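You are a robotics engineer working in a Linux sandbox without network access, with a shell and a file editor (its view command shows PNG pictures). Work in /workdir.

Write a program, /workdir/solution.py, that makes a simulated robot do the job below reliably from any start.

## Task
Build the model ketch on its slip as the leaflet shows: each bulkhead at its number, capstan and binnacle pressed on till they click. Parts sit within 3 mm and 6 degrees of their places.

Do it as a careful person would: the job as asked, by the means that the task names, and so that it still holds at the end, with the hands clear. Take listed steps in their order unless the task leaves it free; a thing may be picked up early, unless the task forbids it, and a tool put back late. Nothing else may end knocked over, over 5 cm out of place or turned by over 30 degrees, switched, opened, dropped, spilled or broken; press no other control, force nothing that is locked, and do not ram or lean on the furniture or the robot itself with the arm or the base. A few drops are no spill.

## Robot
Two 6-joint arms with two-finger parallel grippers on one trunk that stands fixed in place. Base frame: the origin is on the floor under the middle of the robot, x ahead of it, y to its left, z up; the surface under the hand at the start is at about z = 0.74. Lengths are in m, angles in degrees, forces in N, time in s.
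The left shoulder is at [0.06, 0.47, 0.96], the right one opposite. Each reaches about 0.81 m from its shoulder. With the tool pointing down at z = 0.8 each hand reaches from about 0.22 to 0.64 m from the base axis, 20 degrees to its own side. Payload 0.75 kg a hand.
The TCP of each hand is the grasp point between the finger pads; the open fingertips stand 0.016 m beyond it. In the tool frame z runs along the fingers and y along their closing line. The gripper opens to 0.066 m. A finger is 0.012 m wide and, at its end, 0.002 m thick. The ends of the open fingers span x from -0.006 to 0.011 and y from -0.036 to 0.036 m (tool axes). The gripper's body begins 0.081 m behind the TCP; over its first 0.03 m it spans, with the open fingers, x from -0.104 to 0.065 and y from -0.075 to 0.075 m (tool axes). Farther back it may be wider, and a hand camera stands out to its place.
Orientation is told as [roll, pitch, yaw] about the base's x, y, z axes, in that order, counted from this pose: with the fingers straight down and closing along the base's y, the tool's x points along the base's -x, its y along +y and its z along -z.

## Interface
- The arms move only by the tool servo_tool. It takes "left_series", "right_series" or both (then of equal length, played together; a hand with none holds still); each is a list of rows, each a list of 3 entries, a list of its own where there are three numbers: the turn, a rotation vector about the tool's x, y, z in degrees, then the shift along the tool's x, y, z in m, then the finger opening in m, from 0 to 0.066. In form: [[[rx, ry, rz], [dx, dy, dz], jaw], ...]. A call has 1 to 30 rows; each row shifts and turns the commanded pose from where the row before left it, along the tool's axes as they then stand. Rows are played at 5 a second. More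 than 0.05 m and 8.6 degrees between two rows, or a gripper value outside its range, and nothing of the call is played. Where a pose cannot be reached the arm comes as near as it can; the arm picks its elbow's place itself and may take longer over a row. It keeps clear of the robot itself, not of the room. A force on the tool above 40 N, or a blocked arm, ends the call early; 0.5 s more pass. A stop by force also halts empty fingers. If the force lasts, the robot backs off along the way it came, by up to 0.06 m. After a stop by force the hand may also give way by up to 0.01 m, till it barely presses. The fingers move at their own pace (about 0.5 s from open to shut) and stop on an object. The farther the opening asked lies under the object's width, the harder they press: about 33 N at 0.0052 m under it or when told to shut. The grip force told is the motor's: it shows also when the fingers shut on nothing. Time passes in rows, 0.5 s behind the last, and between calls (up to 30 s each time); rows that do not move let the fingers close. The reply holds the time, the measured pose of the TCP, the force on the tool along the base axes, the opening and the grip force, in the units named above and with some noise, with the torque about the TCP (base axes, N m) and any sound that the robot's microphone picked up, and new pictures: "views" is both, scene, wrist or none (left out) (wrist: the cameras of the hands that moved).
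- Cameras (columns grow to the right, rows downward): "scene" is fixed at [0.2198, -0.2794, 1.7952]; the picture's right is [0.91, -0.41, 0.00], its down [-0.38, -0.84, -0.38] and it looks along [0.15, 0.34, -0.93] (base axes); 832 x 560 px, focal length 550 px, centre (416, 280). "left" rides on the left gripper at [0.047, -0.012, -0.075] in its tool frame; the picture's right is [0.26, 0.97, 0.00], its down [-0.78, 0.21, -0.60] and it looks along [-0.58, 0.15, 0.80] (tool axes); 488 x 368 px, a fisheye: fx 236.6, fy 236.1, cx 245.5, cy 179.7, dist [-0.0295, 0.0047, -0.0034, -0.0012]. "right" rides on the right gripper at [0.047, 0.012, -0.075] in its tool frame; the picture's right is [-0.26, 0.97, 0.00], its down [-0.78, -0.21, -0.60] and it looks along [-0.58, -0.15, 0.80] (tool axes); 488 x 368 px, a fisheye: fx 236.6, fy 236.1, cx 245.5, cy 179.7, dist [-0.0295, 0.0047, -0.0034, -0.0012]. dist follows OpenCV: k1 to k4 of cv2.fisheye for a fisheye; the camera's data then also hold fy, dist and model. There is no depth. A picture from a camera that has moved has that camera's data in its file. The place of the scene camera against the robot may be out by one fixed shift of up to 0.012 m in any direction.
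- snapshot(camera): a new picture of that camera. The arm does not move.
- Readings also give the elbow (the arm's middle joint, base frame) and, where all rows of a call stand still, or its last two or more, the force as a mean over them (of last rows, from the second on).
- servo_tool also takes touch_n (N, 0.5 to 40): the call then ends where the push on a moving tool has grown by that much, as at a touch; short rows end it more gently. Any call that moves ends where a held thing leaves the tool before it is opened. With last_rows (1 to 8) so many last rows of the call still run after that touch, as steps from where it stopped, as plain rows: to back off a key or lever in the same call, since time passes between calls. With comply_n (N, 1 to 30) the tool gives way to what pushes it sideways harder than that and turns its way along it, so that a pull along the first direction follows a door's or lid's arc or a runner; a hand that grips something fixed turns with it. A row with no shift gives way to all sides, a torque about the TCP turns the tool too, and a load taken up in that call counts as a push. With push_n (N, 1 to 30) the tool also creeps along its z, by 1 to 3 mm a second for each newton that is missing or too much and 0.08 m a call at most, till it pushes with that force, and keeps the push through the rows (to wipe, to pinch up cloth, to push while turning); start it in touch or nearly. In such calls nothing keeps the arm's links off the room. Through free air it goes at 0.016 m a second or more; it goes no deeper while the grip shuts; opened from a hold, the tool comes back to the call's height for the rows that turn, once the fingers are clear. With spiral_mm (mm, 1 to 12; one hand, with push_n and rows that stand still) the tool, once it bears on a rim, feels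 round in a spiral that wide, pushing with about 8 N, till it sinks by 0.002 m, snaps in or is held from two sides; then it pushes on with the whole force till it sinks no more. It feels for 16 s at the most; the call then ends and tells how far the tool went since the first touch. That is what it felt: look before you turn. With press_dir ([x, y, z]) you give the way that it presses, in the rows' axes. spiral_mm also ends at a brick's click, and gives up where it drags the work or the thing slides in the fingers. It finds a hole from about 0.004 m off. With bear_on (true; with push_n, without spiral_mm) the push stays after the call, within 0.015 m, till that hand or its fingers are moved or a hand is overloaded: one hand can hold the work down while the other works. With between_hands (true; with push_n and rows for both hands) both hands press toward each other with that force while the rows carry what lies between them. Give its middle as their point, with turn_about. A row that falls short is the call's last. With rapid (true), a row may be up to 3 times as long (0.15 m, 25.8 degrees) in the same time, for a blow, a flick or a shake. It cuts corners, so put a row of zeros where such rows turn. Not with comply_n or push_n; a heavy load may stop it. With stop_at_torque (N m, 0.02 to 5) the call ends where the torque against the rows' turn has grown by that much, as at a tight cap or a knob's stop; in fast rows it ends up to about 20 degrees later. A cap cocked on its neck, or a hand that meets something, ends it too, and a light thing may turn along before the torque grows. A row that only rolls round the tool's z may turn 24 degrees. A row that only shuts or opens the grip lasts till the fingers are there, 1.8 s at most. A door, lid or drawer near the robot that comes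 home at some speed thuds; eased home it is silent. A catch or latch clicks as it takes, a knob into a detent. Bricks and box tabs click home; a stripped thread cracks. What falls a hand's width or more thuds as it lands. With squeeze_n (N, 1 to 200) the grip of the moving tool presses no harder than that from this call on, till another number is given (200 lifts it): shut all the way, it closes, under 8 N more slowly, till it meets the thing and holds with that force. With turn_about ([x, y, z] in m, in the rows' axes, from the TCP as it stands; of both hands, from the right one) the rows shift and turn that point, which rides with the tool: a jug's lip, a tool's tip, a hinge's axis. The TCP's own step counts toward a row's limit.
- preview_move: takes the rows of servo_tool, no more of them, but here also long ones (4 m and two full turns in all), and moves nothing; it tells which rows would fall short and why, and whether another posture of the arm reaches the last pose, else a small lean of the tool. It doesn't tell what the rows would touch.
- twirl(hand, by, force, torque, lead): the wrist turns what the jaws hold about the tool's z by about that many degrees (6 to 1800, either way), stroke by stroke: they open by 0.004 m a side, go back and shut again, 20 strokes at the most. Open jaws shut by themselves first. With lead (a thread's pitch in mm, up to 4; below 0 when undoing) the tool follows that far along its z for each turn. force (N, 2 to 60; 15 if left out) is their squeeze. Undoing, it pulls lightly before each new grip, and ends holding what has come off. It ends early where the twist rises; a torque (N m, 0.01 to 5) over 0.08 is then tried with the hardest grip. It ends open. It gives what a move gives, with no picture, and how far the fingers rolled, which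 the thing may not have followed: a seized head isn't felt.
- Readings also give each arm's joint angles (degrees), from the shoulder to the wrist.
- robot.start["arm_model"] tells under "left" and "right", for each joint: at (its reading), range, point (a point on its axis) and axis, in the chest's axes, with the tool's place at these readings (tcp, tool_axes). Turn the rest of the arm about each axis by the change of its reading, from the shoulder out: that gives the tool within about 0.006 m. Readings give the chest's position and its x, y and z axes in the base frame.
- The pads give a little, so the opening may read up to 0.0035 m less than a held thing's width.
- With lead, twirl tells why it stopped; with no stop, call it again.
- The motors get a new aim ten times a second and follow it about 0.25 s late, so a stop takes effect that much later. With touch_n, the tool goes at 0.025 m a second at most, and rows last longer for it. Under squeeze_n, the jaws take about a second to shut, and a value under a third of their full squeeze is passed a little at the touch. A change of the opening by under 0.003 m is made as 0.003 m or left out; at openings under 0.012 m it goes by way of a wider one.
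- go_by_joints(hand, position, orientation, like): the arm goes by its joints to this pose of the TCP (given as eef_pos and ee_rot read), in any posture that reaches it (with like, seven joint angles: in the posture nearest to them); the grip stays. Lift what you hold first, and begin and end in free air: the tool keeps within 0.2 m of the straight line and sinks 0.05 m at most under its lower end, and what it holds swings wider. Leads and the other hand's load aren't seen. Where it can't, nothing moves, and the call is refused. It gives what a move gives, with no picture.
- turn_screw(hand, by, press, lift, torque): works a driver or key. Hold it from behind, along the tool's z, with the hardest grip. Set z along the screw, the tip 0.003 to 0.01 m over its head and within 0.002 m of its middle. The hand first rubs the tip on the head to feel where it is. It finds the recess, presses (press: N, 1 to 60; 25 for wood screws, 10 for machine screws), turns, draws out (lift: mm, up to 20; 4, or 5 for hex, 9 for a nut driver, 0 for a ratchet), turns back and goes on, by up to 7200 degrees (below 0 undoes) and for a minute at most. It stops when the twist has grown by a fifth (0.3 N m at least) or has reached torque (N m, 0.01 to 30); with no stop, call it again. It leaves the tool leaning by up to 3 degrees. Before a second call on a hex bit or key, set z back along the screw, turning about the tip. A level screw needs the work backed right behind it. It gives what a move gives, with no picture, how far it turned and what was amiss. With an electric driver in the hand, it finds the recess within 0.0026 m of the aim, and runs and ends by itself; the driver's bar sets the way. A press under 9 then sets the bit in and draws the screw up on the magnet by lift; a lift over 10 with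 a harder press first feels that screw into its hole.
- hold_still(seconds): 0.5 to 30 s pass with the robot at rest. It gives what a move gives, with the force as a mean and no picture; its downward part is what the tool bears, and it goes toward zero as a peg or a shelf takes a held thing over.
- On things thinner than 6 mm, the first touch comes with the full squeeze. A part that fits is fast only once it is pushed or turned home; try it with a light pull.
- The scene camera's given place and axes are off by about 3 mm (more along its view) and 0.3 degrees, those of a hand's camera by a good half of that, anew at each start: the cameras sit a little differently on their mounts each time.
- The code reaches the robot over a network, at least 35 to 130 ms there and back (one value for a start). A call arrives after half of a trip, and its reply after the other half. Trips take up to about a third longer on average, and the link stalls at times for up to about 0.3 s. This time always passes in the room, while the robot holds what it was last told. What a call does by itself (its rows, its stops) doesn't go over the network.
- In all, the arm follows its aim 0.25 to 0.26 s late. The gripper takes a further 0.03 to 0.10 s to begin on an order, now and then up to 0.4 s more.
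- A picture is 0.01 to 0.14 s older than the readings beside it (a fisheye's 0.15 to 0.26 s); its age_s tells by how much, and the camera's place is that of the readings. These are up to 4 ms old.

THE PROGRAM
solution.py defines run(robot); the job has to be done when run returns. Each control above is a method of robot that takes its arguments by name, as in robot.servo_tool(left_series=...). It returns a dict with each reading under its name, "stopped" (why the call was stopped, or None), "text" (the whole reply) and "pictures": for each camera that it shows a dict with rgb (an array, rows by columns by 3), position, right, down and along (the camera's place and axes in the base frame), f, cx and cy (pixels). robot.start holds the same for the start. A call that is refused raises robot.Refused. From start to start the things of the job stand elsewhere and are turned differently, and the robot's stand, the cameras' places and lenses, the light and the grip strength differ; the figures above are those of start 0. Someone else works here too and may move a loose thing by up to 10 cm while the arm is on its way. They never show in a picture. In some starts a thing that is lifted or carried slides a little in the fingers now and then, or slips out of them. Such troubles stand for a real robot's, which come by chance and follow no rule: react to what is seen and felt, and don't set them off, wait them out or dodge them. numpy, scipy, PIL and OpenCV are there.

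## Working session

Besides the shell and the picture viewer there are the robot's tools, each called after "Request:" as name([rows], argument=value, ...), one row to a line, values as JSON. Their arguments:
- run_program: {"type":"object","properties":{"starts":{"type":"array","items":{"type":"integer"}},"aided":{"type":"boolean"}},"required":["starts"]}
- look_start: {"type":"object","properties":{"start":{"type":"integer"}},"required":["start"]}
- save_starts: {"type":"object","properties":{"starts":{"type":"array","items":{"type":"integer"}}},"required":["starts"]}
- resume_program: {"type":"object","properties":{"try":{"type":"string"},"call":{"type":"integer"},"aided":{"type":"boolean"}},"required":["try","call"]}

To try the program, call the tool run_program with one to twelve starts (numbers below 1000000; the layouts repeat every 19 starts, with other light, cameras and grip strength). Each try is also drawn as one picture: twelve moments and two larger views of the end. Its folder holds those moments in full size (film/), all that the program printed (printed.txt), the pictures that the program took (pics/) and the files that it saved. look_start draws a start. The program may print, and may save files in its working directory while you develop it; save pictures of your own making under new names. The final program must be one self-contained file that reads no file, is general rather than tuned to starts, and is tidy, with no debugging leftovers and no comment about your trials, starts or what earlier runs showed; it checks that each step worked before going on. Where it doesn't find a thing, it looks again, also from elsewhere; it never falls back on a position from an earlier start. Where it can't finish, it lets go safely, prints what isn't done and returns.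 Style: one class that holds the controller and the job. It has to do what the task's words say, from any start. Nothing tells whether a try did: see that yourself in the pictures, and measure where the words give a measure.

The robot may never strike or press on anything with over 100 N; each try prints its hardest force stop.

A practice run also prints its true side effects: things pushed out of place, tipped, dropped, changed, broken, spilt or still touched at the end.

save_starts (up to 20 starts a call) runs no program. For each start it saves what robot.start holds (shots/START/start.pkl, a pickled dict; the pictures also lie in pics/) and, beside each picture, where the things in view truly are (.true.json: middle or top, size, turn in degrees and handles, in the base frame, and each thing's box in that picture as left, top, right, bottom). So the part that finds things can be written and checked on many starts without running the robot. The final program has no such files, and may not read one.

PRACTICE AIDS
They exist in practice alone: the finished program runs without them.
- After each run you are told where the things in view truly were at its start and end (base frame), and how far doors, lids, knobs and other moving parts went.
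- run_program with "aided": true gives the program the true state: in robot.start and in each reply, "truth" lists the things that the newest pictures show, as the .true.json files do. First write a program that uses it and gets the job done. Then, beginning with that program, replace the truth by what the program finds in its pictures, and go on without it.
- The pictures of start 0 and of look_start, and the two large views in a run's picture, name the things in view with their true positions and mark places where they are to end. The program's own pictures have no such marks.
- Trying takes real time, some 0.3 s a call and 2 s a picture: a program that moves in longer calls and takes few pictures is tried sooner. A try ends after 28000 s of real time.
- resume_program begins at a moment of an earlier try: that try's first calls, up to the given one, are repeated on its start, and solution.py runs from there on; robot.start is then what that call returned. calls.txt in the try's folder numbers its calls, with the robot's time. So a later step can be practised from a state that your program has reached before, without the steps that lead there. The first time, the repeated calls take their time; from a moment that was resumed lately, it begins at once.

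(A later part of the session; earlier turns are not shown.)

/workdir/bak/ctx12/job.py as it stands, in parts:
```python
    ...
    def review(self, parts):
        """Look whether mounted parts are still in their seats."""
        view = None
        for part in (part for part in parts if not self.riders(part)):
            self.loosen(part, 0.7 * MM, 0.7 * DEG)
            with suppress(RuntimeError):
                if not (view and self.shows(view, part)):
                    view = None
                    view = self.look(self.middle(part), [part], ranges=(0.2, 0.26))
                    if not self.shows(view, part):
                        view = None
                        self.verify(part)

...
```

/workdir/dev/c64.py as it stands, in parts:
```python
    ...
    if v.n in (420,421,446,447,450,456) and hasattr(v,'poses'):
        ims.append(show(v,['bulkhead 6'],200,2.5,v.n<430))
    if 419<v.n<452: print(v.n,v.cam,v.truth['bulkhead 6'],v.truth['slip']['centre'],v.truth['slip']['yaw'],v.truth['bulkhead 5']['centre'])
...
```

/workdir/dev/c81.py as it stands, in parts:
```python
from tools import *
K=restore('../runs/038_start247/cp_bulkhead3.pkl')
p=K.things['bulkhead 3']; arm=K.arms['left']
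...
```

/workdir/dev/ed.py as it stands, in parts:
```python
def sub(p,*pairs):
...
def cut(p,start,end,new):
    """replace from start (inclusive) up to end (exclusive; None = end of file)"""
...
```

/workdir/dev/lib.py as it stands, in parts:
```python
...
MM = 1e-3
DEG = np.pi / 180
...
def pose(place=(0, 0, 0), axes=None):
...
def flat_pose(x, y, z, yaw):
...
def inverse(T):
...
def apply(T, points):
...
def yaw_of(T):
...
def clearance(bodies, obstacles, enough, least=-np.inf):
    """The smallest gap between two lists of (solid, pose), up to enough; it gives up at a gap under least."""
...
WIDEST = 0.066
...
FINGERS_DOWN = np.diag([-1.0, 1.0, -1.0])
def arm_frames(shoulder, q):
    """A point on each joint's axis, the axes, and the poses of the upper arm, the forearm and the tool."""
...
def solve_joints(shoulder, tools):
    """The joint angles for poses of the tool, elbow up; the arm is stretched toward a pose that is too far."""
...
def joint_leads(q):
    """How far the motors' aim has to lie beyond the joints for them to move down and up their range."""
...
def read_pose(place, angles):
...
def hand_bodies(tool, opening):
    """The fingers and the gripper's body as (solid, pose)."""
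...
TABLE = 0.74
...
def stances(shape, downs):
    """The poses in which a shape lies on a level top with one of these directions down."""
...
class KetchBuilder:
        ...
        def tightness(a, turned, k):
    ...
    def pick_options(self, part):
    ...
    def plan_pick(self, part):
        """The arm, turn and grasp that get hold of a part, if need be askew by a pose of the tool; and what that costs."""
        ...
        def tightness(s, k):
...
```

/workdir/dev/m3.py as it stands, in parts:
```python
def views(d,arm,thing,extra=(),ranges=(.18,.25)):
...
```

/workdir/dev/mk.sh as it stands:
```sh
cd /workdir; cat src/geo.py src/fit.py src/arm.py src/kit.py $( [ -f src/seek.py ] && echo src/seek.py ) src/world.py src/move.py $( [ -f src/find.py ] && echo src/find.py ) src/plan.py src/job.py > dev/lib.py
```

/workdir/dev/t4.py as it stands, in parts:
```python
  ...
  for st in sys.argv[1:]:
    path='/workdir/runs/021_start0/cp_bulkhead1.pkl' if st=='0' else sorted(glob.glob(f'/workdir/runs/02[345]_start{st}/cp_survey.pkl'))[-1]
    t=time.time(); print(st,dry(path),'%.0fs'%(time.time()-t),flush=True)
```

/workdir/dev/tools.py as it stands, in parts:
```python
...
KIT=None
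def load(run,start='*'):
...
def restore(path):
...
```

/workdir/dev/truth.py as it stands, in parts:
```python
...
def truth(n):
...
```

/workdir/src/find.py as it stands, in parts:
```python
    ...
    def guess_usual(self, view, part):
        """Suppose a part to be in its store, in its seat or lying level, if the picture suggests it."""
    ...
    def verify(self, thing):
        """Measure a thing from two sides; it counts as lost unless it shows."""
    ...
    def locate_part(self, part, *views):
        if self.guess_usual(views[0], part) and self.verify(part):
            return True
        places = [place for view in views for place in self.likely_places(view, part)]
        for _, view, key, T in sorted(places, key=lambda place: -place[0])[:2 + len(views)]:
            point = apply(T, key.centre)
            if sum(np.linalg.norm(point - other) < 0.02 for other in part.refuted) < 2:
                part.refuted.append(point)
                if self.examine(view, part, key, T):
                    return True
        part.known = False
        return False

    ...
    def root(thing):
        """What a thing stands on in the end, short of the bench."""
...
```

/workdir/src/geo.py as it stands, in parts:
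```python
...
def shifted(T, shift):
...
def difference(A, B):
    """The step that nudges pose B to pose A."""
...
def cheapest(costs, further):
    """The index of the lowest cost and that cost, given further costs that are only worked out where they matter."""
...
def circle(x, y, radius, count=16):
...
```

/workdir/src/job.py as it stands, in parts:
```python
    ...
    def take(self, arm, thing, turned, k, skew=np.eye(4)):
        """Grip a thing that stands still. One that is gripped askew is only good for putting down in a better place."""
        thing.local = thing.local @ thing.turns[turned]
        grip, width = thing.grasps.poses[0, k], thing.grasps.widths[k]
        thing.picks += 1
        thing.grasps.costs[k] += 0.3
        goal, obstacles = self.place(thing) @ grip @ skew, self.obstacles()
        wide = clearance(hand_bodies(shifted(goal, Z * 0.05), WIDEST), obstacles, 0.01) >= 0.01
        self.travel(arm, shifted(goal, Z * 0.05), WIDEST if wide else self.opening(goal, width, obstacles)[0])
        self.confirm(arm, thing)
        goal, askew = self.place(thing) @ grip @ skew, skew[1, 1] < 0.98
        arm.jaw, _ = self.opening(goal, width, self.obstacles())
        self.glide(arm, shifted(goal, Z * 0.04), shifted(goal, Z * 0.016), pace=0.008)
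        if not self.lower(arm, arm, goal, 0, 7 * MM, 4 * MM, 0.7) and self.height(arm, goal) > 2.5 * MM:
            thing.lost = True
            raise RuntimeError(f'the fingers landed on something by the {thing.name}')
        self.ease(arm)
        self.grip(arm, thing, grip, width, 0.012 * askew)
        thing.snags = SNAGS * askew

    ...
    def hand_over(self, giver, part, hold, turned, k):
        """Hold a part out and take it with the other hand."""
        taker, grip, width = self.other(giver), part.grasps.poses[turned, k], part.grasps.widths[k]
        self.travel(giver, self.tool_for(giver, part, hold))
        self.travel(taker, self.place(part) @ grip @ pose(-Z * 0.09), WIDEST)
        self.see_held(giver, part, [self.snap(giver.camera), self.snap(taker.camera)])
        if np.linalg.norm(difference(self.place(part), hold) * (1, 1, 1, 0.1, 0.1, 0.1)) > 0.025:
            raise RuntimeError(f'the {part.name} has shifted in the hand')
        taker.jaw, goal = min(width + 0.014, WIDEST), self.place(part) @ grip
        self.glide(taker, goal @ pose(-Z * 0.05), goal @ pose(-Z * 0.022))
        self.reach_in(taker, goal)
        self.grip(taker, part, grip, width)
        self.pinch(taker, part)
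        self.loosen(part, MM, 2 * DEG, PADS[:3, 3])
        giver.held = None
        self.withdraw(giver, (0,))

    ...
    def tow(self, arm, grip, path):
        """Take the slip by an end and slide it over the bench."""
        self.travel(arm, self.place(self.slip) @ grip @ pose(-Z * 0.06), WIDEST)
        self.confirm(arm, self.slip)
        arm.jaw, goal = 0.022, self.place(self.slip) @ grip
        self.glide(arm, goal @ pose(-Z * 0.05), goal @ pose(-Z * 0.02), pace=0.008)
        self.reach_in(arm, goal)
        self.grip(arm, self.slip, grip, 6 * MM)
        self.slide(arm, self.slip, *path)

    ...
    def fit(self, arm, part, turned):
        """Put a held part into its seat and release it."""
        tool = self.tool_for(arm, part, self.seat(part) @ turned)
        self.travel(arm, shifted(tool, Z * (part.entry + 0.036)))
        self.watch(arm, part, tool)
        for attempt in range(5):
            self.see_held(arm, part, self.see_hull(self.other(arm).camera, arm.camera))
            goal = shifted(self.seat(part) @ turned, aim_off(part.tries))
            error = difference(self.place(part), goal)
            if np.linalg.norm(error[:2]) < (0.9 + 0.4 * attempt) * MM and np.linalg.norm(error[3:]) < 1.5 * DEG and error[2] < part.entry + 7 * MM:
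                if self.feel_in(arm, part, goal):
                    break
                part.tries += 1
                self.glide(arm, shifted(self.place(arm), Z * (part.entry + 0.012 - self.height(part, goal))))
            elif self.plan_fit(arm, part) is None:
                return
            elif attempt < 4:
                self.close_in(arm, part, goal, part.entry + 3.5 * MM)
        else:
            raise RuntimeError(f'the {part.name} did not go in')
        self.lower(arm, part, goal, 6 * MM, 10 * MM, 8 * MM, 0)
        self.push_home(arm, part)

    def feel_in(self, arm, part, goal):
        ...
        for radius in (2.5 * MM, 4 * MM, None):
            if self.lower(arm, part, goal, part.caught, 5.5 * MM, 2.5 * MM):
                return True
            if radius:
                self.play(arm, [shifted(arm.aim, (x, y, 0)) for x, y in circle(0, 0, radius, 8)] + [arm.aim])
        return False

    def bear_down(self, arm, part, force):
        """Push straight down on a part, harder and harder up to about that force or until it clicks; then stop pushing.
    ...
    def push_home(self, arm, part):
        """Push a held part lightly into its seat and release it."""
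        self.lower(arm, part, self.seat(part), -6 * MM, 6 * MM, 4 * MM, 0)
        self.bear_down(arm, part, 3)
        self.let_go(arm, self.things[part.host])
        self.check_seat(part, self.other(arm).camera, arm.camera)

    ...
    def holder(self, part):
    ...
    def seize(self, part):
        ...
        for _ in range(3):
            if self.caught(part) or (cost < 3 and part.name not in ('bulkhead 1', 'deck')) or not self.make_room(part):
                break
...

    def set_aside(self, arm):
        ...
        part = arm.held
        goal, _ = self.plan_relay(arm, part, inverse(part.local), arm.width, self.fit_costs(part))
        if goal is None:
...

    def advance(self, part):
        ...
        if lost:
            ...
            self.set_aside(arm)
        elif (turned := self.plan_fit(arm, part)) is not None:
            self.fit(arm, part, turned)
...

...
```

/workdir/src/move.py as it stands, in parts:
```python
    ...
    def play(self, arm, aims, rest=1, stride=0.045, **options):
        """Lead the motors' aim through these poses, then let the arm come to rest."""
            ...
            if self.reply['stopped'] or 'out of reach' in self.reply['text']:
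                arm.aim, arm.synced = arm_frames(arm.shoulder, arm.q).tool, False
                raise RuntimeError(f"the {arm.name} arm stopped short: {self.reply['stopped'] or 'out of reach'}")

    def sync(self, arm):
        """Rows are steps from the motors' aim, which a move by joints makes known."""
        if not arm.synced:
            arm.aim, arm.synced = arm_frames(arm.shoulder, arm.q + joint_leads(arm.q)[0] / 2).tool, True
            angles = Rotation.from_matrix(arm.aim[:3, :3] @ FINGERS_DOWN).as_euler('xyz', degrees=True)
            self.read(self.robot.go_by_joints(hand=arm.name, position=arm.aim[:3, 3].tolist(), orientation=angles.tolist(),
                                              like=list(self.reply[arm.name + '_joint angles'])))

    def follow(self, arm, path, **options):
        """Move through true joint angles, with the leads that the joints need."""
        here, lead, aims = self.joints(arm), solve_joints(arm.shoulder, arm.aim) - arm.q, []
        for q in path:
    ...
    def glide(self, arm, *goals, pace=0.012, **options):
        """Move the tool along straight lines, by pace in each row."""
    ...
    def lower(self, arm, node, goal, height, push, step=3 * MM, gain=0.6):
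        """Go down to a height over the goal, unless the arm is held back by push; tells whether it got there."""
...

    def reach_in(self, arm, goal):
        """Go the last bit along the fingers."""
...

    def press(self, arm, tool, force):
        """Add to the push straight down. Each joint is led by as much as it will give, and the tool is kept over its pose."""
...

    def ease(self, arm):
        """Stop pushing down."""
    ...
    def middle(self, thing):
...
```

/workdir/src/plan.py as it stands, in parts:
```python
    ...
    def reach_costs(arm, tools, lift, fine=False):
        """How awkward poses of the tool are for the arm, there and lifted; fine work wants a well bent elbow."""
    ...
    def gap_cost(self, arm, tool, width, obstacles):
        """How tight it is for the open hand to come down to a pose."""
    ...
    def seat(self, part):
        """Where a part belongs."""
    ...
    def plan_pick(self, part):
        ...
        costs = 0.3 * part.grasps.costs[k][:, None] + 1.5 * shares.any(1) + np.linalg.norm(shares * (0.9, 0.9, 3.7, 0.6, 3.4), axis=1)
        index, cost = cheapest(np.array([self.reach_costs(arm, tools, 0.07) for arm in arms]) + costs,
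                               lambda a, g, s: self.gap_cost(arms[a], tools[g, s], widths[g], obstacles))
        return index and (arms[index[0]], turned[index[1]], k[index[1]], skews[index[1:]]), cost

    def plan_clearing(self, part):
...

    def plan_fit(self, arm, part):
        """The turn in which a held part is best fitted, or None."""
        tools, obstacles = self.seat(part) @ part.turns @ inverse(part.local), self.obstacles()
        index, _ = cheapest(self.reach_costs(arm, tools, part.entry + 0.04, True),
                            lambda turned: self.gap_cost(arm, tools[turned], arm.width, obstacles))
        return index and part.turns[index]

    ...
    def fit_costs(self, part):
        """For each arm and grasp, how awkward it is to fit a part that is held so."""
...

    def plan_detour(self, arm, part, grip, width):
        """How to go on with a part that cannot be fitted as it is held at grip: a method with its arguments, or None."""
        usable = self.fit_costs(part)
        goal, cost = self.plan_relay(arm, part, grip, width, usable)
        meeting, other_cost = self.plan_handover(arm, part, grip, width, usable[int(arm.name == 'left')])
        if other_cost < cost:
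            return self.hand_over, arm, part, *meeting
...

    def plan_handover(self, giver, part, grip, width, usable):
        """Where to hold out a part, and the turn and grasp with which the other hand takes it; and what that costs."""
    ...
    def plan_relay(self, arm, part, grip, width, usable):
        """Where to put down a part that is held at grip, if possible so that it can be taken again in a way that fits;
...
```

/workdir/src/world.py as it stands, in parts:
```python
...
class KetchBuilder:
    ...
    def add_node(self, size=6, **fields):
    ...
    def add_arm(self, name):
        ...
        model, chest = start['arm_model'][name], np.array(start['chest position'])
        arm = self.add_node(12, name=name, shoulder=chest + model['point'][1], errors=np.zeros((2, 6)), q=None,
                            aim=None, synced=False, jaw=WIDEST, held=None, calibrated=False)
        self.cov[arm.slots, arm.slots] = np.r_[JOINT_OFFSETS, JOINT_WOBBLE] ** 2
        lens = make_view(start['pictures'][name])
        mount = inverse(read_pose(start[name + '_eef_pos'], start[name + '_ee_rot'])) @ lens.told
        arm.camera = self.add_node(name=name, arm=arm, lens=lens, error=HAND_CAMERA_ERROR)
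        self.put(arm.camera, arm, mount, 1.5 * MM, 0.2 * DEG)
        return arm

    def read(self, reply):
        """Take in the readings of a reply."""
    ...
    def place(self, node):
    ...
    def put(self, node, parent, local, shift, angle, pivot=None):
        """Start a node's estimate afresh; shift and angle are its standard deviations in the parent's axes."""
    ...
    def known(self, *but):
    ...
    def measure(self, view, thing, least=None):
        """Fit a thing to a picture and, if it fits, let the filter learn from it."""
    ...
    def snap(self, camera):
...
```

View /workdir/v/a.png

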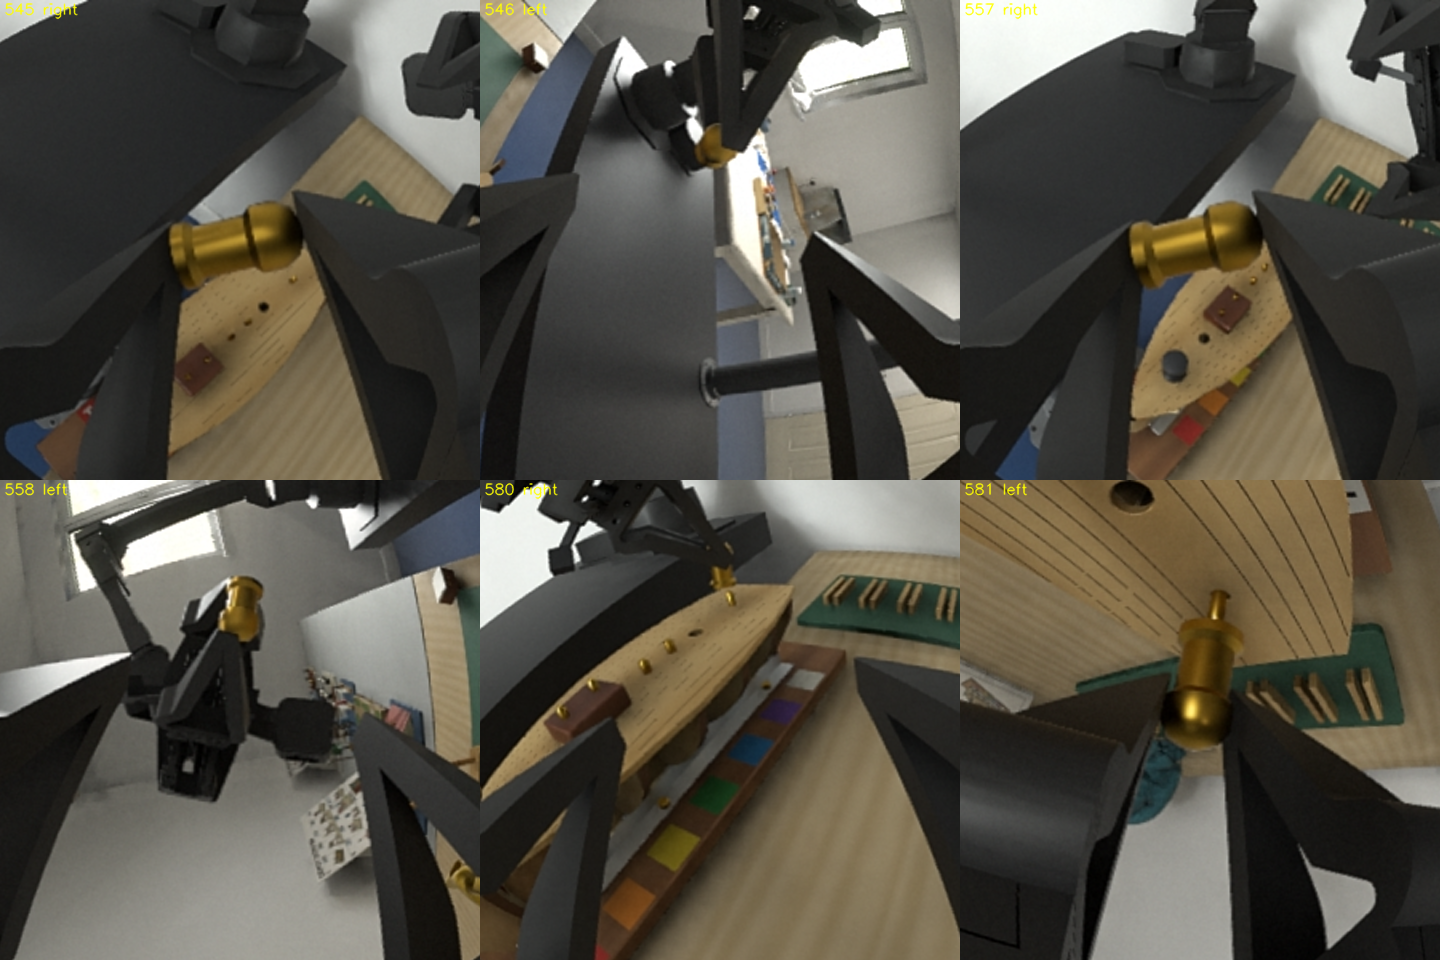

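```bash
cd /workdir && grep "^\[550\]" runs/038_start239/log.txt | cut -c1-900; grep -v "stops so far" runs/038_start239/steps.txt | awk -F'[][]' '($2>=528 && $2<=539) || ($2>=571 && $2<=590) || ($2>=866 && $2<=890)' | cut -c1-130 | grep -v "see "; grep -h "stopped in row" runs/*/log.txt | grep REPLY | cut -c1-330 | sort | uniq | head -20
```

```text
[550] REPLY servo_tool stopped in row 4 (left hand): the force on the tool passed its limit at 40 N (the readings are from after the stop) (hand on the other arm); the commanded pose is now the measured one ['stops so far: 1, the hardest at 40 N', 'stopped in row 4 (left hand): the force on the tool passed its limit at 40 N (the readings are from after the stop) (hand on the other arm); the commanded pose is now the measured one']
[550] TROUBLE RuntimeError('the left arm stopped short: stopped in row 4 (left hand): the force on the tool passed its limit at 40 N (the readings are from after the stop) (hand on the other arm); the commanded pose is now the measured one')
[528] MOUNTED capstan [-0.1  0.1  0. ] [-0.2 -0.1  0. ] sim 915 cpu 143 rss 403
[528] == checkpoint binnacle
[528] plan_carry binnacle -> [None inf] 0.5s
[528] plan_pick binnacle -> [[right 2 89 (0.000 0.000 0.000 y0 t0)] 0.90] 1.1s
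[528] take right binnacle 2 89 (0.000 0.000 0.000 y0 t0)
[528] travel right (0.545 -0.433 0.812 y90 t20)
[534]       step [-0.6  0.1 12.2] [ 0.2 -0.1  0.5] lag 1.6 F [0.6, -0.1, 4.8] w 46.1
[535]       step [-0.8  0.4  7.1] [ 0.2 -0.1  0.5] lag 0.5 F [0.4, 0.1, 3.9] w 46.1
[536]       step [-1.8  0.6  2.3] [0.3 0.2 0.5] lag -0.3 F [-4.9, 0.1, 4.2] w 46.1
[537]       step [-2.9  0.5 -2.2] [0.3 0.4 0.4] lag -2.1 F [-10.3, 1.2, 3.9] w 46.1
[539] plan_fit right binnacle -> None 0.0s
[539] plan_relay right binnacle (0.010 -0.004 0.016 y-115 t90) 0.03 arr -> [None inf] 2.6s
[539] plan_detour right binnacle (0.010 -0.004 0.016 y-115 t90) 0.03 -> [fn right binnacle (0.267 0.021 1.065 y-50 t62)] 5.6s
[539] hand_over right binnacle (0.267 0.021 1.065 y-50 t62) 7 12
[539] travel right (0.282 0.022 1.078 y169 t60)
[571] see_held left binnacle [rec rec]
[571] plan_fit left binnacle -> (0.000 0.000 0.000 y158 t0) 0.0s
[571] close_in left binnacle (0.317 0.177 0.830 y59 t0) 0.02
[573]       step [ 0.2 -1.2 32.7] [-0.3  0.1 -0.1] lag 1.9 F [-0.2, -2.2, 4.1] w 16.3
[574]       step [ 0.4 -0.2 28.7] [-0.3  0.1 -0.1] lag 1.5 F [-0.4, -3.0, 4.5] w 16.3
[575]       step [-0.8 -0.4 25.2] [-0.4  0.2 -0.1] lag 1.6 F [-0.6, -4.1, 3.7] w 16.3
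[576]       step [-0.7 -0.5 22.1] [-0.4  0.2 -0.2] lag 2.0 F [0.8, -3.9, 4.1] w 16.3
[577]       step [-0.2  0.6 19.6] [-0.3  0.1 -0.2] lag 2.0 F [0.8, -4.3, 4.1] w 16.3
[578]       step [ 0.2  0.4 16. ] [-0.3  0.2 -0.2] lag 1.0 F [0.8, -3.8, 4.0] w 16.3
[579]       step [ 0.2  0.6 15.7] [-0.2  0.2 -0.1] lag 1.2 F [0.9, -2.9, 3.8] w 16.3
[581] see_held left binnacle [rec rec]
[582]       step [-0.1  0.2 12.8] [-0.1  0.3 -0.2] lag 0.9 F [0.0, -1.5, 3.7] w 16.3
[583]       step [-0.   0.1 10.5] [-0.2  0.2 -0.1] lag 1.2 F [0.2, -1.6, 4.3] w 16.3
[584]       step [ 0.8 -0.1 10.4] [-0.1  0.  -0.2] lag 3.6 F [-0.8, -1.3, 7.8] w 16.3
[585]       step [ 1.4 -0.3 10.4] [-0.2 -0.1 -0.3] lag 6.0 F [-0.5, -2.9, 11.9] w 16.3
[588]       step [ 3.3 -0.1  9.8] [ 0.2 -0.6 -0.3] lag 7.9 F [-0.4, -2.6, 16.3] w 16.3
[588] feel False 7 [ 3.3 -0.1  9.8] q3 108
[866] MOUNTED dinghy [0.1 0.1 0.8] [-0.1 -0.   0.6] sim 1419 cpu 209 rss 460
[866] == checkpoint short mast
[866] plan_carry short mast -> [[right 6 42] 1.63] 0.8s
[866] take right short mast 6 42
[866] travel right (0.540 -0.354 0.872 y135 t40)
[866] travel left arr
[873]       step [ 6.1 -4.9 15.9] [-1.  -0.7 -0. ] lag 5.3 F [2.9, -0.7, 3.5] w 23.8
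[874]       step [ 1.4 -2.7 12.7] [-1.2 -0.9 -0.2] lag 6.2 F [2.7, 1.0, 4.0] w 23.8
[875]       step [-0.3 -1.   8.6] [-1.2 -0.8 -0.2] lag 6.1 F [2.2, 0.6, 4.4] w 23.8
[876]       step [-0.8 -0.5  3.6] [-1.3 -0.7 -0.1] lag 5.2 F [-1.1, -0.9, 4.4] w 23.8
[877]       step [-1.  -0.3 -1.3] [-1.5 -0.5 -0.1] lag 4.4 F [-3.0, -1.7, 4.6] w 23.8
[880] plan_fit right short mast -> (0.000 0.000 0.000 y0 t0) 0.0s
[880] fit right short mast (0.000 0.000 0.000 y0 t0)
[880] travel right (0.311 0.124 0.939 y-99 t41)
[882] travel left arr
[885] see_held right short mast [rec rec]
[885] plan_fit right short mast -> (0.000 0.000 0.000 y0 t0) 0.0s
[885] close_in right short mast (0.312 0.128 0.796 y-99 t0) 0.04
[888]       step [14.5 -8.7 58.8] [ 0.1 -1.1 -0.5] lag 6.7 F [-1.9, -13.4, 9.6] w 8.6
[889]       step [11.3 -2.7 59. ] [ 0.5 -2.1 -0.4] lag 10.2 F [5.8, -7.8, 11.9] w 8.4
[889] TROUBLE RuntimeError('the right hand met something on its way down')
[889] recover
[890] plan_fit right short mast -> (0.000 0.000 0.000 y0 t0) 0.0s
[890] fit right short mast (0.000 0.000 0.000 y0 t0)
[890] travel right (0.311 0.124 0.938 y-99 t41)
[185] REPLY servo_tool stopped in row 3 (right hand): it sank and bears again, or is held from two sides; the commanded pose is now the measured one ['the right tool went since the first touch: [0.0029, 0.0003, -0.007]', 'stopped in row 3 (right hand): it sank and bears again, or is held from two sides; the commanded pose is now
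[199] REPLY servo_tool stopped in row 3 (right hand): it sank and bears again, or is held from two sides; the commanded pose is now the measured one ['the right tool went since the first touch: [-0.006, -0.0015, -0.0119]', 'stopped in row 3 (right hand): it sank and bears again, or is held from two sides; the commanded pose is n
[19] REPLY servo_tool stopped in row 26 (left hand): the arm was blocked; the commanded pose is now the measured one ['the left forearm leant on something, up to 26 N', 'stops so far: 1', 'stopped in row 26 (left hand): the arm was blocked; the commanded pose is now the measured one']
[216] REPLY servo_tool stopped in row 3 (right hand): it sank and bears again, or is held from two sides; the commanded pose is now the measured one ['the right tool went since the first touch: [-0.0003, -0.0014, -0.0056]', 'stopped in row 3 (right hand): it sank and bears again, or is held from two sides; the commanded pose is 
[245] REPLY servo_tool stopped in row 25 (right hand): the held thing left the tool; the commanded pose is now the measured one ['heard: thud', 'stopped in row 25 (right hand): the held thing left the tool; the commanded pose is now the measured one']
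[388] REPLY servo_tool stopped in row 6 (right hand): the held thing left the tool; the commanded pose is now the measured one ['heard: thud', 'stopped in row 6 (right hand): the held thing left the tool; the commanded pose is now the measured one']
[429] REPLY servo_tool stopped in row 14 (right hand): the held thing left the tool; the commanded pose is now the measured one ['stopped in row 14 (right hand): the held thing left the tool; the commanded pose is now the measured one']
[441] REPLY servo_tool stopped in row 7 (left hand): the held thing left the tool; the commanded pose is now the measured one ['heard: thud, thud', 'stopped in row 7 (left hand): the held thing left the tool; the commanded pose is now the measured one']
[448] REPLY servo_tool stopped in row 6 (right hand): the held thing left the tool; the commanded pose is now the measured one ['heard: thud', 'stopped in row 6 (right hand): the held thing left the tool; the commanded pose is now the measured one']
[460] REPLY servo_tool stopped in row 4 (left hand): the held thing left the tool; the commanded pose is now the measured one ['stopped in row 4 (left hand): the held thing left the tool; the commanded pose is now the measured one']
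[469] REPLY servo_tool stopped in row 1 (right hand): the held thing left the tool; the commanded pose is now the measured one ['stopped in row 1 (right hand): the held thing left the tool; the commanded pose is now the measured one']
[537] REPLY servo_tool stopped in row 3 (right hand): the held thing left the tool; the commanded pose is now the measured one ['stopped in row 3 (right hand): the held thing left the tool; the commanded pose is now the measured one']
[550] REPLY servo_tool stopped in row 4 (left hand): the force on the tool passed its limit at 40 N (the readings are from after the stop) (hand on the other arm); the commanded pose is now the measured one ['stops so far: 1, the hardest at 40 N', 'stopped in row 4 (left hand): the force on the tool passed its limit at 40 N (the
[664] REPLY servo_tool stopped in row 3 (right hand): the held thing left the tool; the commanded pose is now the measured one ['stopped in row 3 (right hand): the held thing left the tool; the commanded pose is now the measured one']
[675] REPLY servo_tool stopped in row 4 (right hand): the held thing left the tool; the commanded pose is now the measured one ['stopped in row 4 (right hand): the held thing left the tool; the commanded pose is now the measured one']
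[685] REPLY servo_tool stopped in row 4 (right hand): the held thing left the tool; the commanded pose is now the measured one ['stopped in row 4 (right hand): the held thing left the tool; the commanded pose is now the measured one']
[696] REPLY servo_tool stopped in row 4 (right hand): the held thing left the tool; the commanded pose is now the measured one ['stopped in row 4 (right hand): the held thing left the tool; the commanded pose is now the measured one']
[720] REPLY servo_tool stopped in row 4 (right hand): the held thing left the tool; the commanded pose is now the measured one ['stopped in row 4 (right hand): the held thing left the tool; the commanded pose is now the measured one']
[870] REPLY servo_tool stopped in row 14 (right hand): the held thing left the tool; the commanded pose is now the measured one ['stopped in row 14 (right hand): the held thing left the tool; the commanded pose is now the measured one']
[904] REPLY servo_tool stopped in row 15 (right hand): the force on the tool passed its limit at 45 N (the readings are from after the stop); the commanded pose is now the measured one ['stops so far: 1, the hardest at 45 N', 'stopped in row 15 (right hand): the force on the tool passed its limit at 45 N (the readings are from a
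```

```bash
cd /workdir/dev && cat > c83.py <<'E'
from tools import *
import tools
V=load(38,239); KIT=tools.KIT
for n,(t,k) in ((546,(7,12)),(558,(7,21))):
    v=[v for v in V if v.n==n][0]
    w,G,_=v.hands['right']; P=v.poses['binnacle']; g=KIT['binnacle']['grasps']
    goal=P@g.poses[t,k]
    print(n,'taker in giver frame',(inverse(G)@goal).round(3),w)
    print('part in giver',(inverse(G)@P).round(3))
    print([[round(clearance([b],hand_bodies(G,w),.03)/MM,1) for b in hand_bodies(goal@pose(-Z*b),g.widths[k]+.014)] for b in (0,.007,.014,.022,.035,.05)])
    print(v.truth['binnacle'],apply(P,KIT['binnacle']['solid'].centre))
    print([(solve_joints(np.array([.06,s,.96]),T)/DEG).round() for s,T in ((-.47,G),(.47,goal))])
E
python3 c83.py; grep -v "stops so far" ../runs/038_start239/calls.txt | sed -n 545,552p
```

```text
546 taker in giver frame [[-0.035  0.999 -0.019  0.001]
 [ 0.473 -0.001 -0.881  0.013]
 [-0.88  -0.04  -0.473  0.013]
 [ 0.     0.     0.     1.   ]] 0.0312
part in giver [[-0.419 -0.908  0.001  0.001]
 [ 0.004 -0.001  1.    -0.016]
 [-0.908  0.419  0.004  0.01 ]
 [ 0.     0.     0.     1.   ]]
[[np.float64(5.0), np.float64(6.3), 30.0], [np.float64(5.7), np.float64(6.3), 30.0], [np.float64(6.2), np.float64(6.3), 30.0], [np.float64(6.2), np.float64(7.1), 30.0], [np.float64(11.0), np.float64(10.6), 30.0], [np.float64(25.6), np.float64(25.2), 30.0]]
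{'name': 'binnacle', 'centre': [0.276, 0.029, 1.07], 'size': [0.018, 0.018, 0.032], 'yaw': 70.0, 'tilt': 63, 'foot_top_z': [1.054, 1.087]} [0.277 0.028 1.073]
[array([49., 18., 81., 61., 66., 60.]), array([ -40.,   11.,  104.,  -87.,   68., -116.])]
558 taker in giver frame [[ 0.033 -0.999 -0.024  0.001]
 [-0.646 -0.003 -0.763  0.012]
 [ 0.763  0.04  -0.646  0.014]
 [ 0.     0.     0.     1.   ]] 0.0312
part in giver [[-0.419 -0.908 -0.003  0.001]
 [ 0.003 -0.004  1.    -0.016]
 [-0.908  0.419  0.004  0.01 ]
 [ 0.     0.     0.     1.   ]]
[[np.float64(6.7), np.float64(6.3), 30.0], [np.float64(7.1), np.float64(7.0), 30.0], [np.float64(7.7), np.float64(8.1), 30.0], [np.float64(8.3), np.float64(9.1), 30.0], [np.float64(10.7), np.float64(11.2), 30.0], [np.float64(22.5), np.float64(23.8), 30.0]]
{'name': 'binnacle', 'centre': [0.312, -0.071, 1.069], 'size': [0.018, 0.018, 0.032], 'yaw': 94.0, 'tilt': 73, 'foot_top_z': [1.053, 1.085]} [ 0.313 -0.072  1.071]
[array([33., 13., 96., 72., 78., 55.]), array([ -47.,   28.,   84., -100.,   63.,   51.])]
545 973.5 s snapshot
546 973.6 s snapshot
547 977.4 s servo_tool
548 978.8 s servo_tool
549 980.4 s servo_tool
550 981.6 s servo_tool
551 982.5 s servo_tool
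552 984.9 s servo_tool
```

```bash
cd /workdir && cat dev/m10.py dev/ed.py; python3 - <<'E'
import glob,re,collections
st=collections.defaultdict(lambda:[0,0]); 
for f in sorted(glob.glob('runs/0[23][0-9]_start*/log.txt')):
    L=[l for l in open(f) if 'stops so far' not in l or 'TROUBLE' in l]
    for i,l in enumerate(L):
        m=re.match(r'\[(\d+)\] hand_over (\w+) (.*?) \(',l)
        if m:
            nxt=next((x for x in L[i+1:] if re.search('TROUBLE|feel|plan_detour|MOUNTED',x)),'')
            bad='TROUBLE' in nxt and int(re.match(r'\[(\d+)',nxt).group(1))-int(m.group(1))<16
            st[m.group(3)][0]+=1; st[m.group(3)][1]+=bad
            if bad: print(f.split('/')[1],l[:40],nxt[:130].strip())
print(dict(st))
E
```

```text
class Drop(Dev):
    drop=None
    def follow(s,arm,path,**k):
        if arm.held and s.drop and s.drop[0]==arm.held.name and len(path)>4:
            s.drop[1]-=1
            if s.drop[1]<0:
                cut=max(2,int(len(path)*s.drop[2])); s.drop=None
                super().follow(arm,path[:cut],rest=0)
                s.note('DROP',arm.held.name,brief(s.place(arm.held)))
                arm.jaw=min(arm.width+.012,WIDEST); s.play(arm,[],rest=2); arm.jaw=0.; s.play(arm,[],rest=2)
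                arm.aim,arm.synced=arm_frames(arm.shoulder,arm.q).tool,False
                raise RuntimeError('dropped')
        super().follow(arm,path,**k)
def run(robot):
    d=Drop(robot)
    try:
        rng=np.random.default_rng(int(1e4*abs(robot.start['left_eef_pos'][0]+3*robot.start['right_eef_pos'][1]))+SEED)
        d.survey(); ok=[]
        b=list(rng.permutation(7)[:2]); ps=[d.parts[k] for k in sorted(b)]+d.parts[7:]
        d.parts=ps
        for p in ps:
            d.drop=[p.name,int(rng.random()<.75),rng.uniform(.2,.95)] if rng.random()<(.35 if p is d.deck else .7) else None
            good=d.mount(p); ok.append((p.name,good))
            for a in d.arms.values():
                if a.held: d.persist(a.held,lambda q: not d.holder(q),lambda q: d.set_aside(d.holder(q)),4)
            if p is d.deck and not good: break
        d.note('UNDONE',[n for n,g in ok if not g])
    except Exception: d.note(traceback.format_exc())
    d.save(); print('\n'*3000)
SEED=0
def sub(p,*pairs):
    p='/workdir/src/'+p if '/' not in p else p
    s=open(p).read()
    for a,b in zip(pairs[::2],pairs[1::2]):
        assert s.count(a)==1,(p,a,s.count(a)); s=s.replace(a,b)
    open(p,'w').write(s)
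def cut(p,start,end,new):
    """replace from start (inclusive) up to end (exclusive; None = end of file)"""
    p='/workdir/src/'+p if '/' not in p else p
    s=open(p).read(); assert s.count(start)==1,(p,start,s.count(start)); i=s.index(start); j=len(s) if end is None else s.index(end,i+1)
    open(p,'w').write(s[:i]+new+s[j:])
025_start6 [229] hand_over right binnacle (0.357 -0 [235] TROUBLE RuntimeError('the binnacle has shifted in the hand')
027_start18 [197] hand_over right binnacle (0.290 -0 [197] TROUBLE RuntimeError('no free way for the right arm')
027_start18 [197] hand_over right binnacle (0.290 -0 [197] TROUBLE RuntimeError('no free way for the right arm')
027_start18 [197] hand_over right binnacle (0.290 -0 [197] TROUBLE RuntimeError('no free way for the right arm')
027_start18 [197] hand_over right binnacle (0.290 -0 [197] TROUBLE RuntimeError('no free way for the right arm')
033_start104 [269] hand_over right binnacle (0.275 -0 [272] TROUBLE RuntimeError('dropped')
033_start106 [554] hand_over right binnacle (0.261 0. [557] TROUBLE RuntimeError('dropped')
033_start106 [847] hand_over right tall mast (0.271 - [857] TROUBLE RuntimeError('the fingers missed the tall mast')
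033_start107 [283] hand_over right binnacle (0.334 0. [287] TROUBLE RuntimeError('dropped')
038_start239 [539] hand_over right binnacle (0.267 0. [550] TROUBLE RuntimeError('the left arm stopped short: stopped in row 4 (left hand): the force on the tool passed its limit at 40
{'binnacle': [49, 9], 'dinghy': [3, 0], 'bulkhead 2': [1, 0], 'cabin': [1, 0], 'bulkhead 3': [1, 0], 'bulkhead 5': [1, 0], 'tall mast': [1, 1], 'short mast': [1, 0]}
```

```bash
cd /workdir && mkdir -p bak/ctx13 && cp src/*.py bak/ctx13/ && cd dev && cat > p1.py <<'E'
from ed import *
sub('move.py',
"""                arm.aim, arm.synced = arm_frames(arm.shoulder, arm.q).tool, False
                raise""",
"""                for halted in self.arms.values() if self.reply['stopped'] else [arm]:
                    halted.aim, halted.synced = arm_frames(halted.shoulder, halted.q).tool, False
                raise""")
cut('move.py',"    def sync(self, arm):","    def follow(",
'''    def sync(self, arm):
        """Rows are steps from the motors' aim, which a stop resets and a move by joints makes known."""
        if not arm.synced:
            aim = arm_frames(arm.shoulder, arm.q + joint_leads(arm.q)[0] / 2).tool
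            angles = Rotation.from_matrix(aim[:3, :3] @ FINGERS_DOWN).as_euler('xyz', degrees=True)
            with suppress(self.robot.Refused):
                self.read(self.robot.go_by_joints(hand=arm.name, position=aim[:3, 3].tolist(), orientation=angles.tolist(),
                                                  like=list(self.reply[arm.name + '_joint angles'])))
                arm.aim, arm.synced = aim, True

''')
cut('move.py',"    def reach_in(self, arm, goal):","    def press(",
'''    def reach_in(self, arm, goal, steps):
        """Go the last bit along the fingers, in short steps that each correct the one before."""
        self.glide(arm, goal @ pose(-Z * (steps + 2) * 7 * MM), goal @ pose(-Z * steps * 7 * MM), pace=0.008)
        for left in reversed(range(steps)):
            miss = difference(goal @ pose(-Z * left * 7 * MM), self.place(arm))[:3]
            if np.linalg.norm(miss) > 0.018:
                raise RuntimeError(f'the {arm.name} fingers met something')
            self.play(arm, [shifted(arm.aim, 0.8 * miss)], stride=5 * MM)

''')
sub('world.py',
"""        arm = self.add_node(12, name=name, shoulder=chest + model['point'][1], errors=np.zeros((2, 6)), q=None,
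                            aim=None, synced""",
"""        tool = read_pose(start[name + '_eef_pos'], start[name + '_ee_rot'])
        arm = self.add_node(12, name=name, shoulder=chest + model['point'][1], errors=np.zeros((2, 6)), q=None,
                            aim=tool, synced""",
"""        mount = inverse(read_pose(start[name + '_eef_pos'], start[name + '_ee_rot'])) @ lens.told
""","",
"self.put(arm.camera, arm, mount, 1.5","self.put(arm.camera, arm, inverse(tool) @ lens.told, 1.5")
sub('job.py',
"""            thing.lost = True
            raise RuntimeError(f'the fingers landed""",
"""            thing.lost = self.root(thing).lost = True
            raise RuntimeError(f'the fingers landed""",
"""            thing.lost = True
            raise RuntimeError(f'the fingers missed""",
"""            thing.lost = self.root(thing).lost = True
            raise RuntimeError(f'the fingers missed""",
"""        taker.jaw, goal = min(width + 0.014, WIDEST), self.place(part) @ grip
        self.glide(taker, goal @ pose(-Z * 0.05), goal @ pose(-Z * 0.022))
        self.reach_in(taker, goal)
""",
"""        self.glide(taker, self.place(part) @ grip @ pose(-Z * 0.06))
        self.measure(self.snap(taker.camera), part)
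        taker.jaw = min(width + 0.014, WIDEST)
        self.reach_in(taker, self.place(part) @ grip, 6)
""",
"""        arm.jaw, goal = 0.022, self.place(self.slip) @ grip
        self.glide(arm, goal @ pose(-Z * 0.05), goal @ pose(-Z * 0.02), pace=0.008)
        self.reach_in(arm, goal)
""",
"""        arm.jaw = 0.022
        self.reach_in(arm, self.place(self.slip) @ grip, 4)
""",
"elif self.plan_fit(arm, part) is None:\n                return",
"elif self.plan_fit(arm, part, turned[None]) is None:\n                return",
"(turned := self.plan_fit(arm, part))","(turned := self.plan_fit(arm, part, part.turns))",
"""            if self.lower(arm, part, goal, part.caught, 5.5 * MM, 2.5 * MM):
                return True
            if radius:
                self.play(arm, [shifted(arm.aim, (x, y, 0)) for x, y in circle(0, 0, radius, 8)] + [arm.aim])
        return False
""",
"""            sunk = self.lower(arm, part, goal, part.caught, 5.5 * MM, 2.5 * MM)
            over = np.linalg.norm(difference(self.place(part), goal)[:2]) < 3.3 * MM
            if sunk or not (over and radius):
                return sunk and over
            self.play(arm, [shifted(arm.aim, (x, y, 0)) for x, y in circle(0, 0, radius, 8)] + [arm.aim])
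""",
"""        self.lower(arm, part, self.seat(part), -6 * MM, 6 * MM, 4 * MM, 0)
        self.bear_down(arm, part, 3)
""",
"""        with suppress(RuntimeError):
            self.lower(arm, part, self.seat(part), -6 * MM, 6 * MM, 4 * MM, 0)
            self.bear_down(arm, part, 3)
""",
"""            self.ease(arm)
            if not arm.held and clearance""",
"""            arm.synced = False
            self.ease(arm)
            if not arm.held and clearance""",
"self.plan_relay(arm, part, inverse(part.local), arm.width, self.fit_costs(part))",
"self.plan_relay(arm, part, inverse(part.local), arm.width, self.onward_costs(part))")
sub('plan.py',
'''    def plan_fit(self, arm, part):
        """The turn in which a held part is best fitted, or None."""
        tools, obstacles = self.seat(part) @ part.turns @''',
'''    def plan_fit(self, arm, part, turns):
        """The one of these turns in which a held part is best fitted, or None."""
        tools, obstacles = self.seat(part) @ turns @''',
"return index and part.turns[index]","return index and turns[index]",
'''    def plan_detour(''',
'''    def onward_costs(self, part):
        """The same, with the choice of handing it over first."""
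        costs = self.fit_costs(part)
        return np.minimum(costs, costs.min(1)[::-1, None] + 8 + part.grasps.costs)

    def plan_detour(''',
"""        usable = self.fit_costs(part)
        goal, cost = self.plan_relay(arm, part, grip, width, usable)
        meeting, other_cost = self.plan_handover(arm, part, grip, width, usable[int(arm.name == 'left')])
""",
"""        goal, cost = self.plan_relay(arm, part, grip, width, self.onward_costs(part))
        meeting, other_cost = self.plan_handover(arm, part, grip, width, self.fit_costs(part)[int(arm.name == 'left')])
""",
"""        index, cost = cheapest(np.array([self.reach_costs(arm, tools, 0.07) for arm in arms]) + costs,
                               lambda a, g, s: self.gap_cost(arms[a], tools[g, s], widths[g], obstacles))
        return index and (arms[index[0]], turned[index[1]], k[index[1]], skews[index[1:]]), cost
""",
"""        dead_ends = 2.5 * np.isinf(self.onward_costs(part)[:, k, None])
        index, cost = cheapest(np.array([self.reach_costs(arm, tools, 0.07) for arm in arms]) + costs + dead_ends,
                               lambda a, g, s: self.gap_cost(arms[a], tools[g, s], widths[g], obstacles))
        if index is None:
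            return None, cost
        a, g, s = index
        return (arms[a], turned[g], k[g], skews[g, s]), cost - dead_ends[a, g, 0]
""")
sub('find.py',
"""        if self.guess_usual(views[0], part) and self.verify(part):
            return True
""",
"""        if self.guess_usual(views[0], part):
            guess = self.middle(part)
            part.lost = not self.verify(part) or np.linalg.norm(self.middle(part) - guess) > 0.015
            if not part.lost:
                return True
""")
E
PYTHONPATH=. python3 p1.py && cd .. && sh dev/mk.sh && grep -n "def cheapest" -A18 src/geo.py; grep -n "def root" -A6 src/find.py
```

```text
83:def cheapest(costs, further):
84-    """The index of the lowest cost and that cost, given further costs that are only worked out where they matter."""
85-    found, best = None, np.inf
86-    for flat in np.argsort(costs, axis=None):
87-        index = np.unravel_index(flat, costs.shape)
88-        if costs[index] >= best:
89-            break
90-        total = costs[index] + further(*index)
91-        if total < best:
92-            found, best = index, total
93-    return found, best
94-
95-
96-# ---------------------------------------------------------------- shapes
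97-# A shape is a list of edges (two ends, the normals of the two faces, sharp or not) to be matched with pictures,
98-# and a list of convex blocks that hide what lies behind them. Sizes are given in mm.
99-
100-def block(points):
101-    points = np.asarray(points, float) * MM
244:    def root(thing):
245-        """What a thing stands on in the end, short of the bench."""
246-        while thing.parent is not None and not hasattr(thing.parent, 'shoulder'):
247-            thing = thing.parent
248-        return thing
```

```bash
cd /workdir/dev && cat > p1.py <<'E'
from ed import *
sub('job.py',"""            thing.lost = self.root(thing).lost = True
            raise RuntimeError(f'the fingers missed""",
"""            thing.lost = self.root(thing).lost = not self.holder(thing)
            raise RuntimeError(f'the fingers missed""")
E
PYTHONPATH=. python3 p1.py && sh mk.sh; cat > c84.py <<'E'
from tools import *
import time
def br(T): return (T[:3,3].round(3).tolist(),round(yaw_of(T)/DEG))
for run,cp,name in (('038_start240','bulkhead6','bulkhead 6'),('038_start240','bulkhead1','bulkhead 1'),('038_start247','bulkhead2','bulkhead 2'),('038_start235','bulkhead7','bulkhead 7'),('038_start241','bulkhead4','bulkhead 4')):
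  for spot in ((.49,.545),(.25,.3)):
    K=restore(f'../runs/{run}/cp_{cp}.pkl'); p=K.things[name]; p.touched=True
    K.put(p,None,flat_pose(*spot,TABLE,1.0)@p.stances[0],MM,DEG)
    out=[]; t=time.time()
    print(name,spot,'fit',K.fit_costs(p).min(1))
    for it in range(4):
        plan,c=K.plan_pick(p)
        if plan is None: out.append('no pick'); break
        arm,tu,k,sk=plan; p.local=p.local@p.turns[tu]; grip=p.grasps.poses[0,k]; w=p.grasps.widths[k]
        K.put(p,arm,inverse(grip),MM,DEG); arm.held=p; arm.width=w
        d=K.plan_detour(arm,p,grip,w); out.append((arm.name,int(k),round(c,1),d and d[0].__name__,d and br(d[3])))
        if not d or d[0].__name__=='hand_over': break
        arm.held=None; arm.width=.066; K.put(p,None,d[3],MM,DEG)
    print('   ',out,'%.0fs'%(time.time()-t))
E
python3 c84.py
```

```text
bulkhead 6 (0.49, 0.545) fit [0.376   inf]
    [('left', 55, np.float64(0.8), 'put_down', ([0.472, 0.018, 0.743], -60)), ('left', 55, np.float64(2.6), 'put_down', ([0.472, 0.018, 0.743], -60)), ('left', 55, np.float64(2.6), 'put_down', ([0.472, 0.018, 0.743], -60)), ('left', 55, np.float64(2.6), 'put_down', ([0.472, 0.018, 0.743], -60))] 7s
bulkhead 6 (0.25, 0.3) fit [0.376   inf]
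    [('left', 59, np.float64(2.6), 'put_down', ([0.485, -0.04, 0.743], 0)), ('right', 55, np.float64(3.0), 'hand_over', ([0.315, 0.038, 1.059], -69))] 8s
bulkhead 1 (0.49, 0.545) fit [3.869 0.656]
    [('left', 31, np.float64(0.8), 'hand_over', ([0.345, 0.024, 0.949], 67))] 3s
bulkhead 1 (0.25, 0.3) fit [3.869 0.656]
    [('left', 35, np.float64(2.6), 'hand_over', ([0.285, 0.025, 1.018], 119))] 3s
bulkhead 2 (0.49, 0.545) fit [0.347 1.643]
    ['no pick'] 2s
bulkhead 2 (0.25, 0.3) fit [0.347 1.643]
    ['no pick'] 2s
bulkhead 7 (0.49, 0.545) fit [0.307   inf]
    ['no pick'] 2s
bulkhead 7 (0.25, 0.3) fit [0.307   inf]
    [('left', 59, np.float64(2.6), 'put_down', ([0.305, -0.08, 0.743], 0)), ('right', 55, np.float64(0.8), 'hand_over', ([0.262, -0.046, 0.975], -50))] 5s
bulkhead 4 (0.49, 0.545) fit [0.235   inf]
    [('left', 55, np.float64(0.9), None, None)] 4s
bulkhead 4 (0.25, 0.3) fit [0.235   inf]
    [('left', 55, np.float64(4.5), None, None)] 4s
```

```bash
cd /workdir/dev && cat > c85.py <<'E'
from tools import *
K=restore('../runs/038_start240/cp_bulkhead6.pkl'); p=K.things['bulkhead 6']
for sg in (0,1):
  K.put(p,None,flat_pose(0.472,0.018,TABLE,-60*DEG+sg*np.pi)@p.stances[0],MM,DEG); print(K.place(p)[:3,3],yaw_of(K.place(p))/DEG,K.place(K.slip)[:3,3])
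  o=K.pick_options(p)
  for a in (0,1):
    for t,k in zip(*np.nonzero(np.isfinite(o.reach[a]))):
        g=o.tightness(a,t,k)
        if k>=54: print(a,t,k,'%.1f %.1f'%(o.reach[a,t,k],g),end=' | ')
    print()
E
python3 c85.py
```

```text
[0.459 0.04  0.743] -59.99999999999999 [0.349 0.077 0.74 ]

1 1 58 0.7 inf | 1 1 59 0.7 inf | 1 1 60 0.7 inf | 1 1 61 0.7 inf | 
[ 0.484 -0.004  0.743] 120.00000000000001 [0.349 0.077 0.74 ]

1 1 62 1.0 inf | 1 1 63 1.0 inf | 1 1 64 1.0 inf | 1 1 65 1.0 inf | 
```

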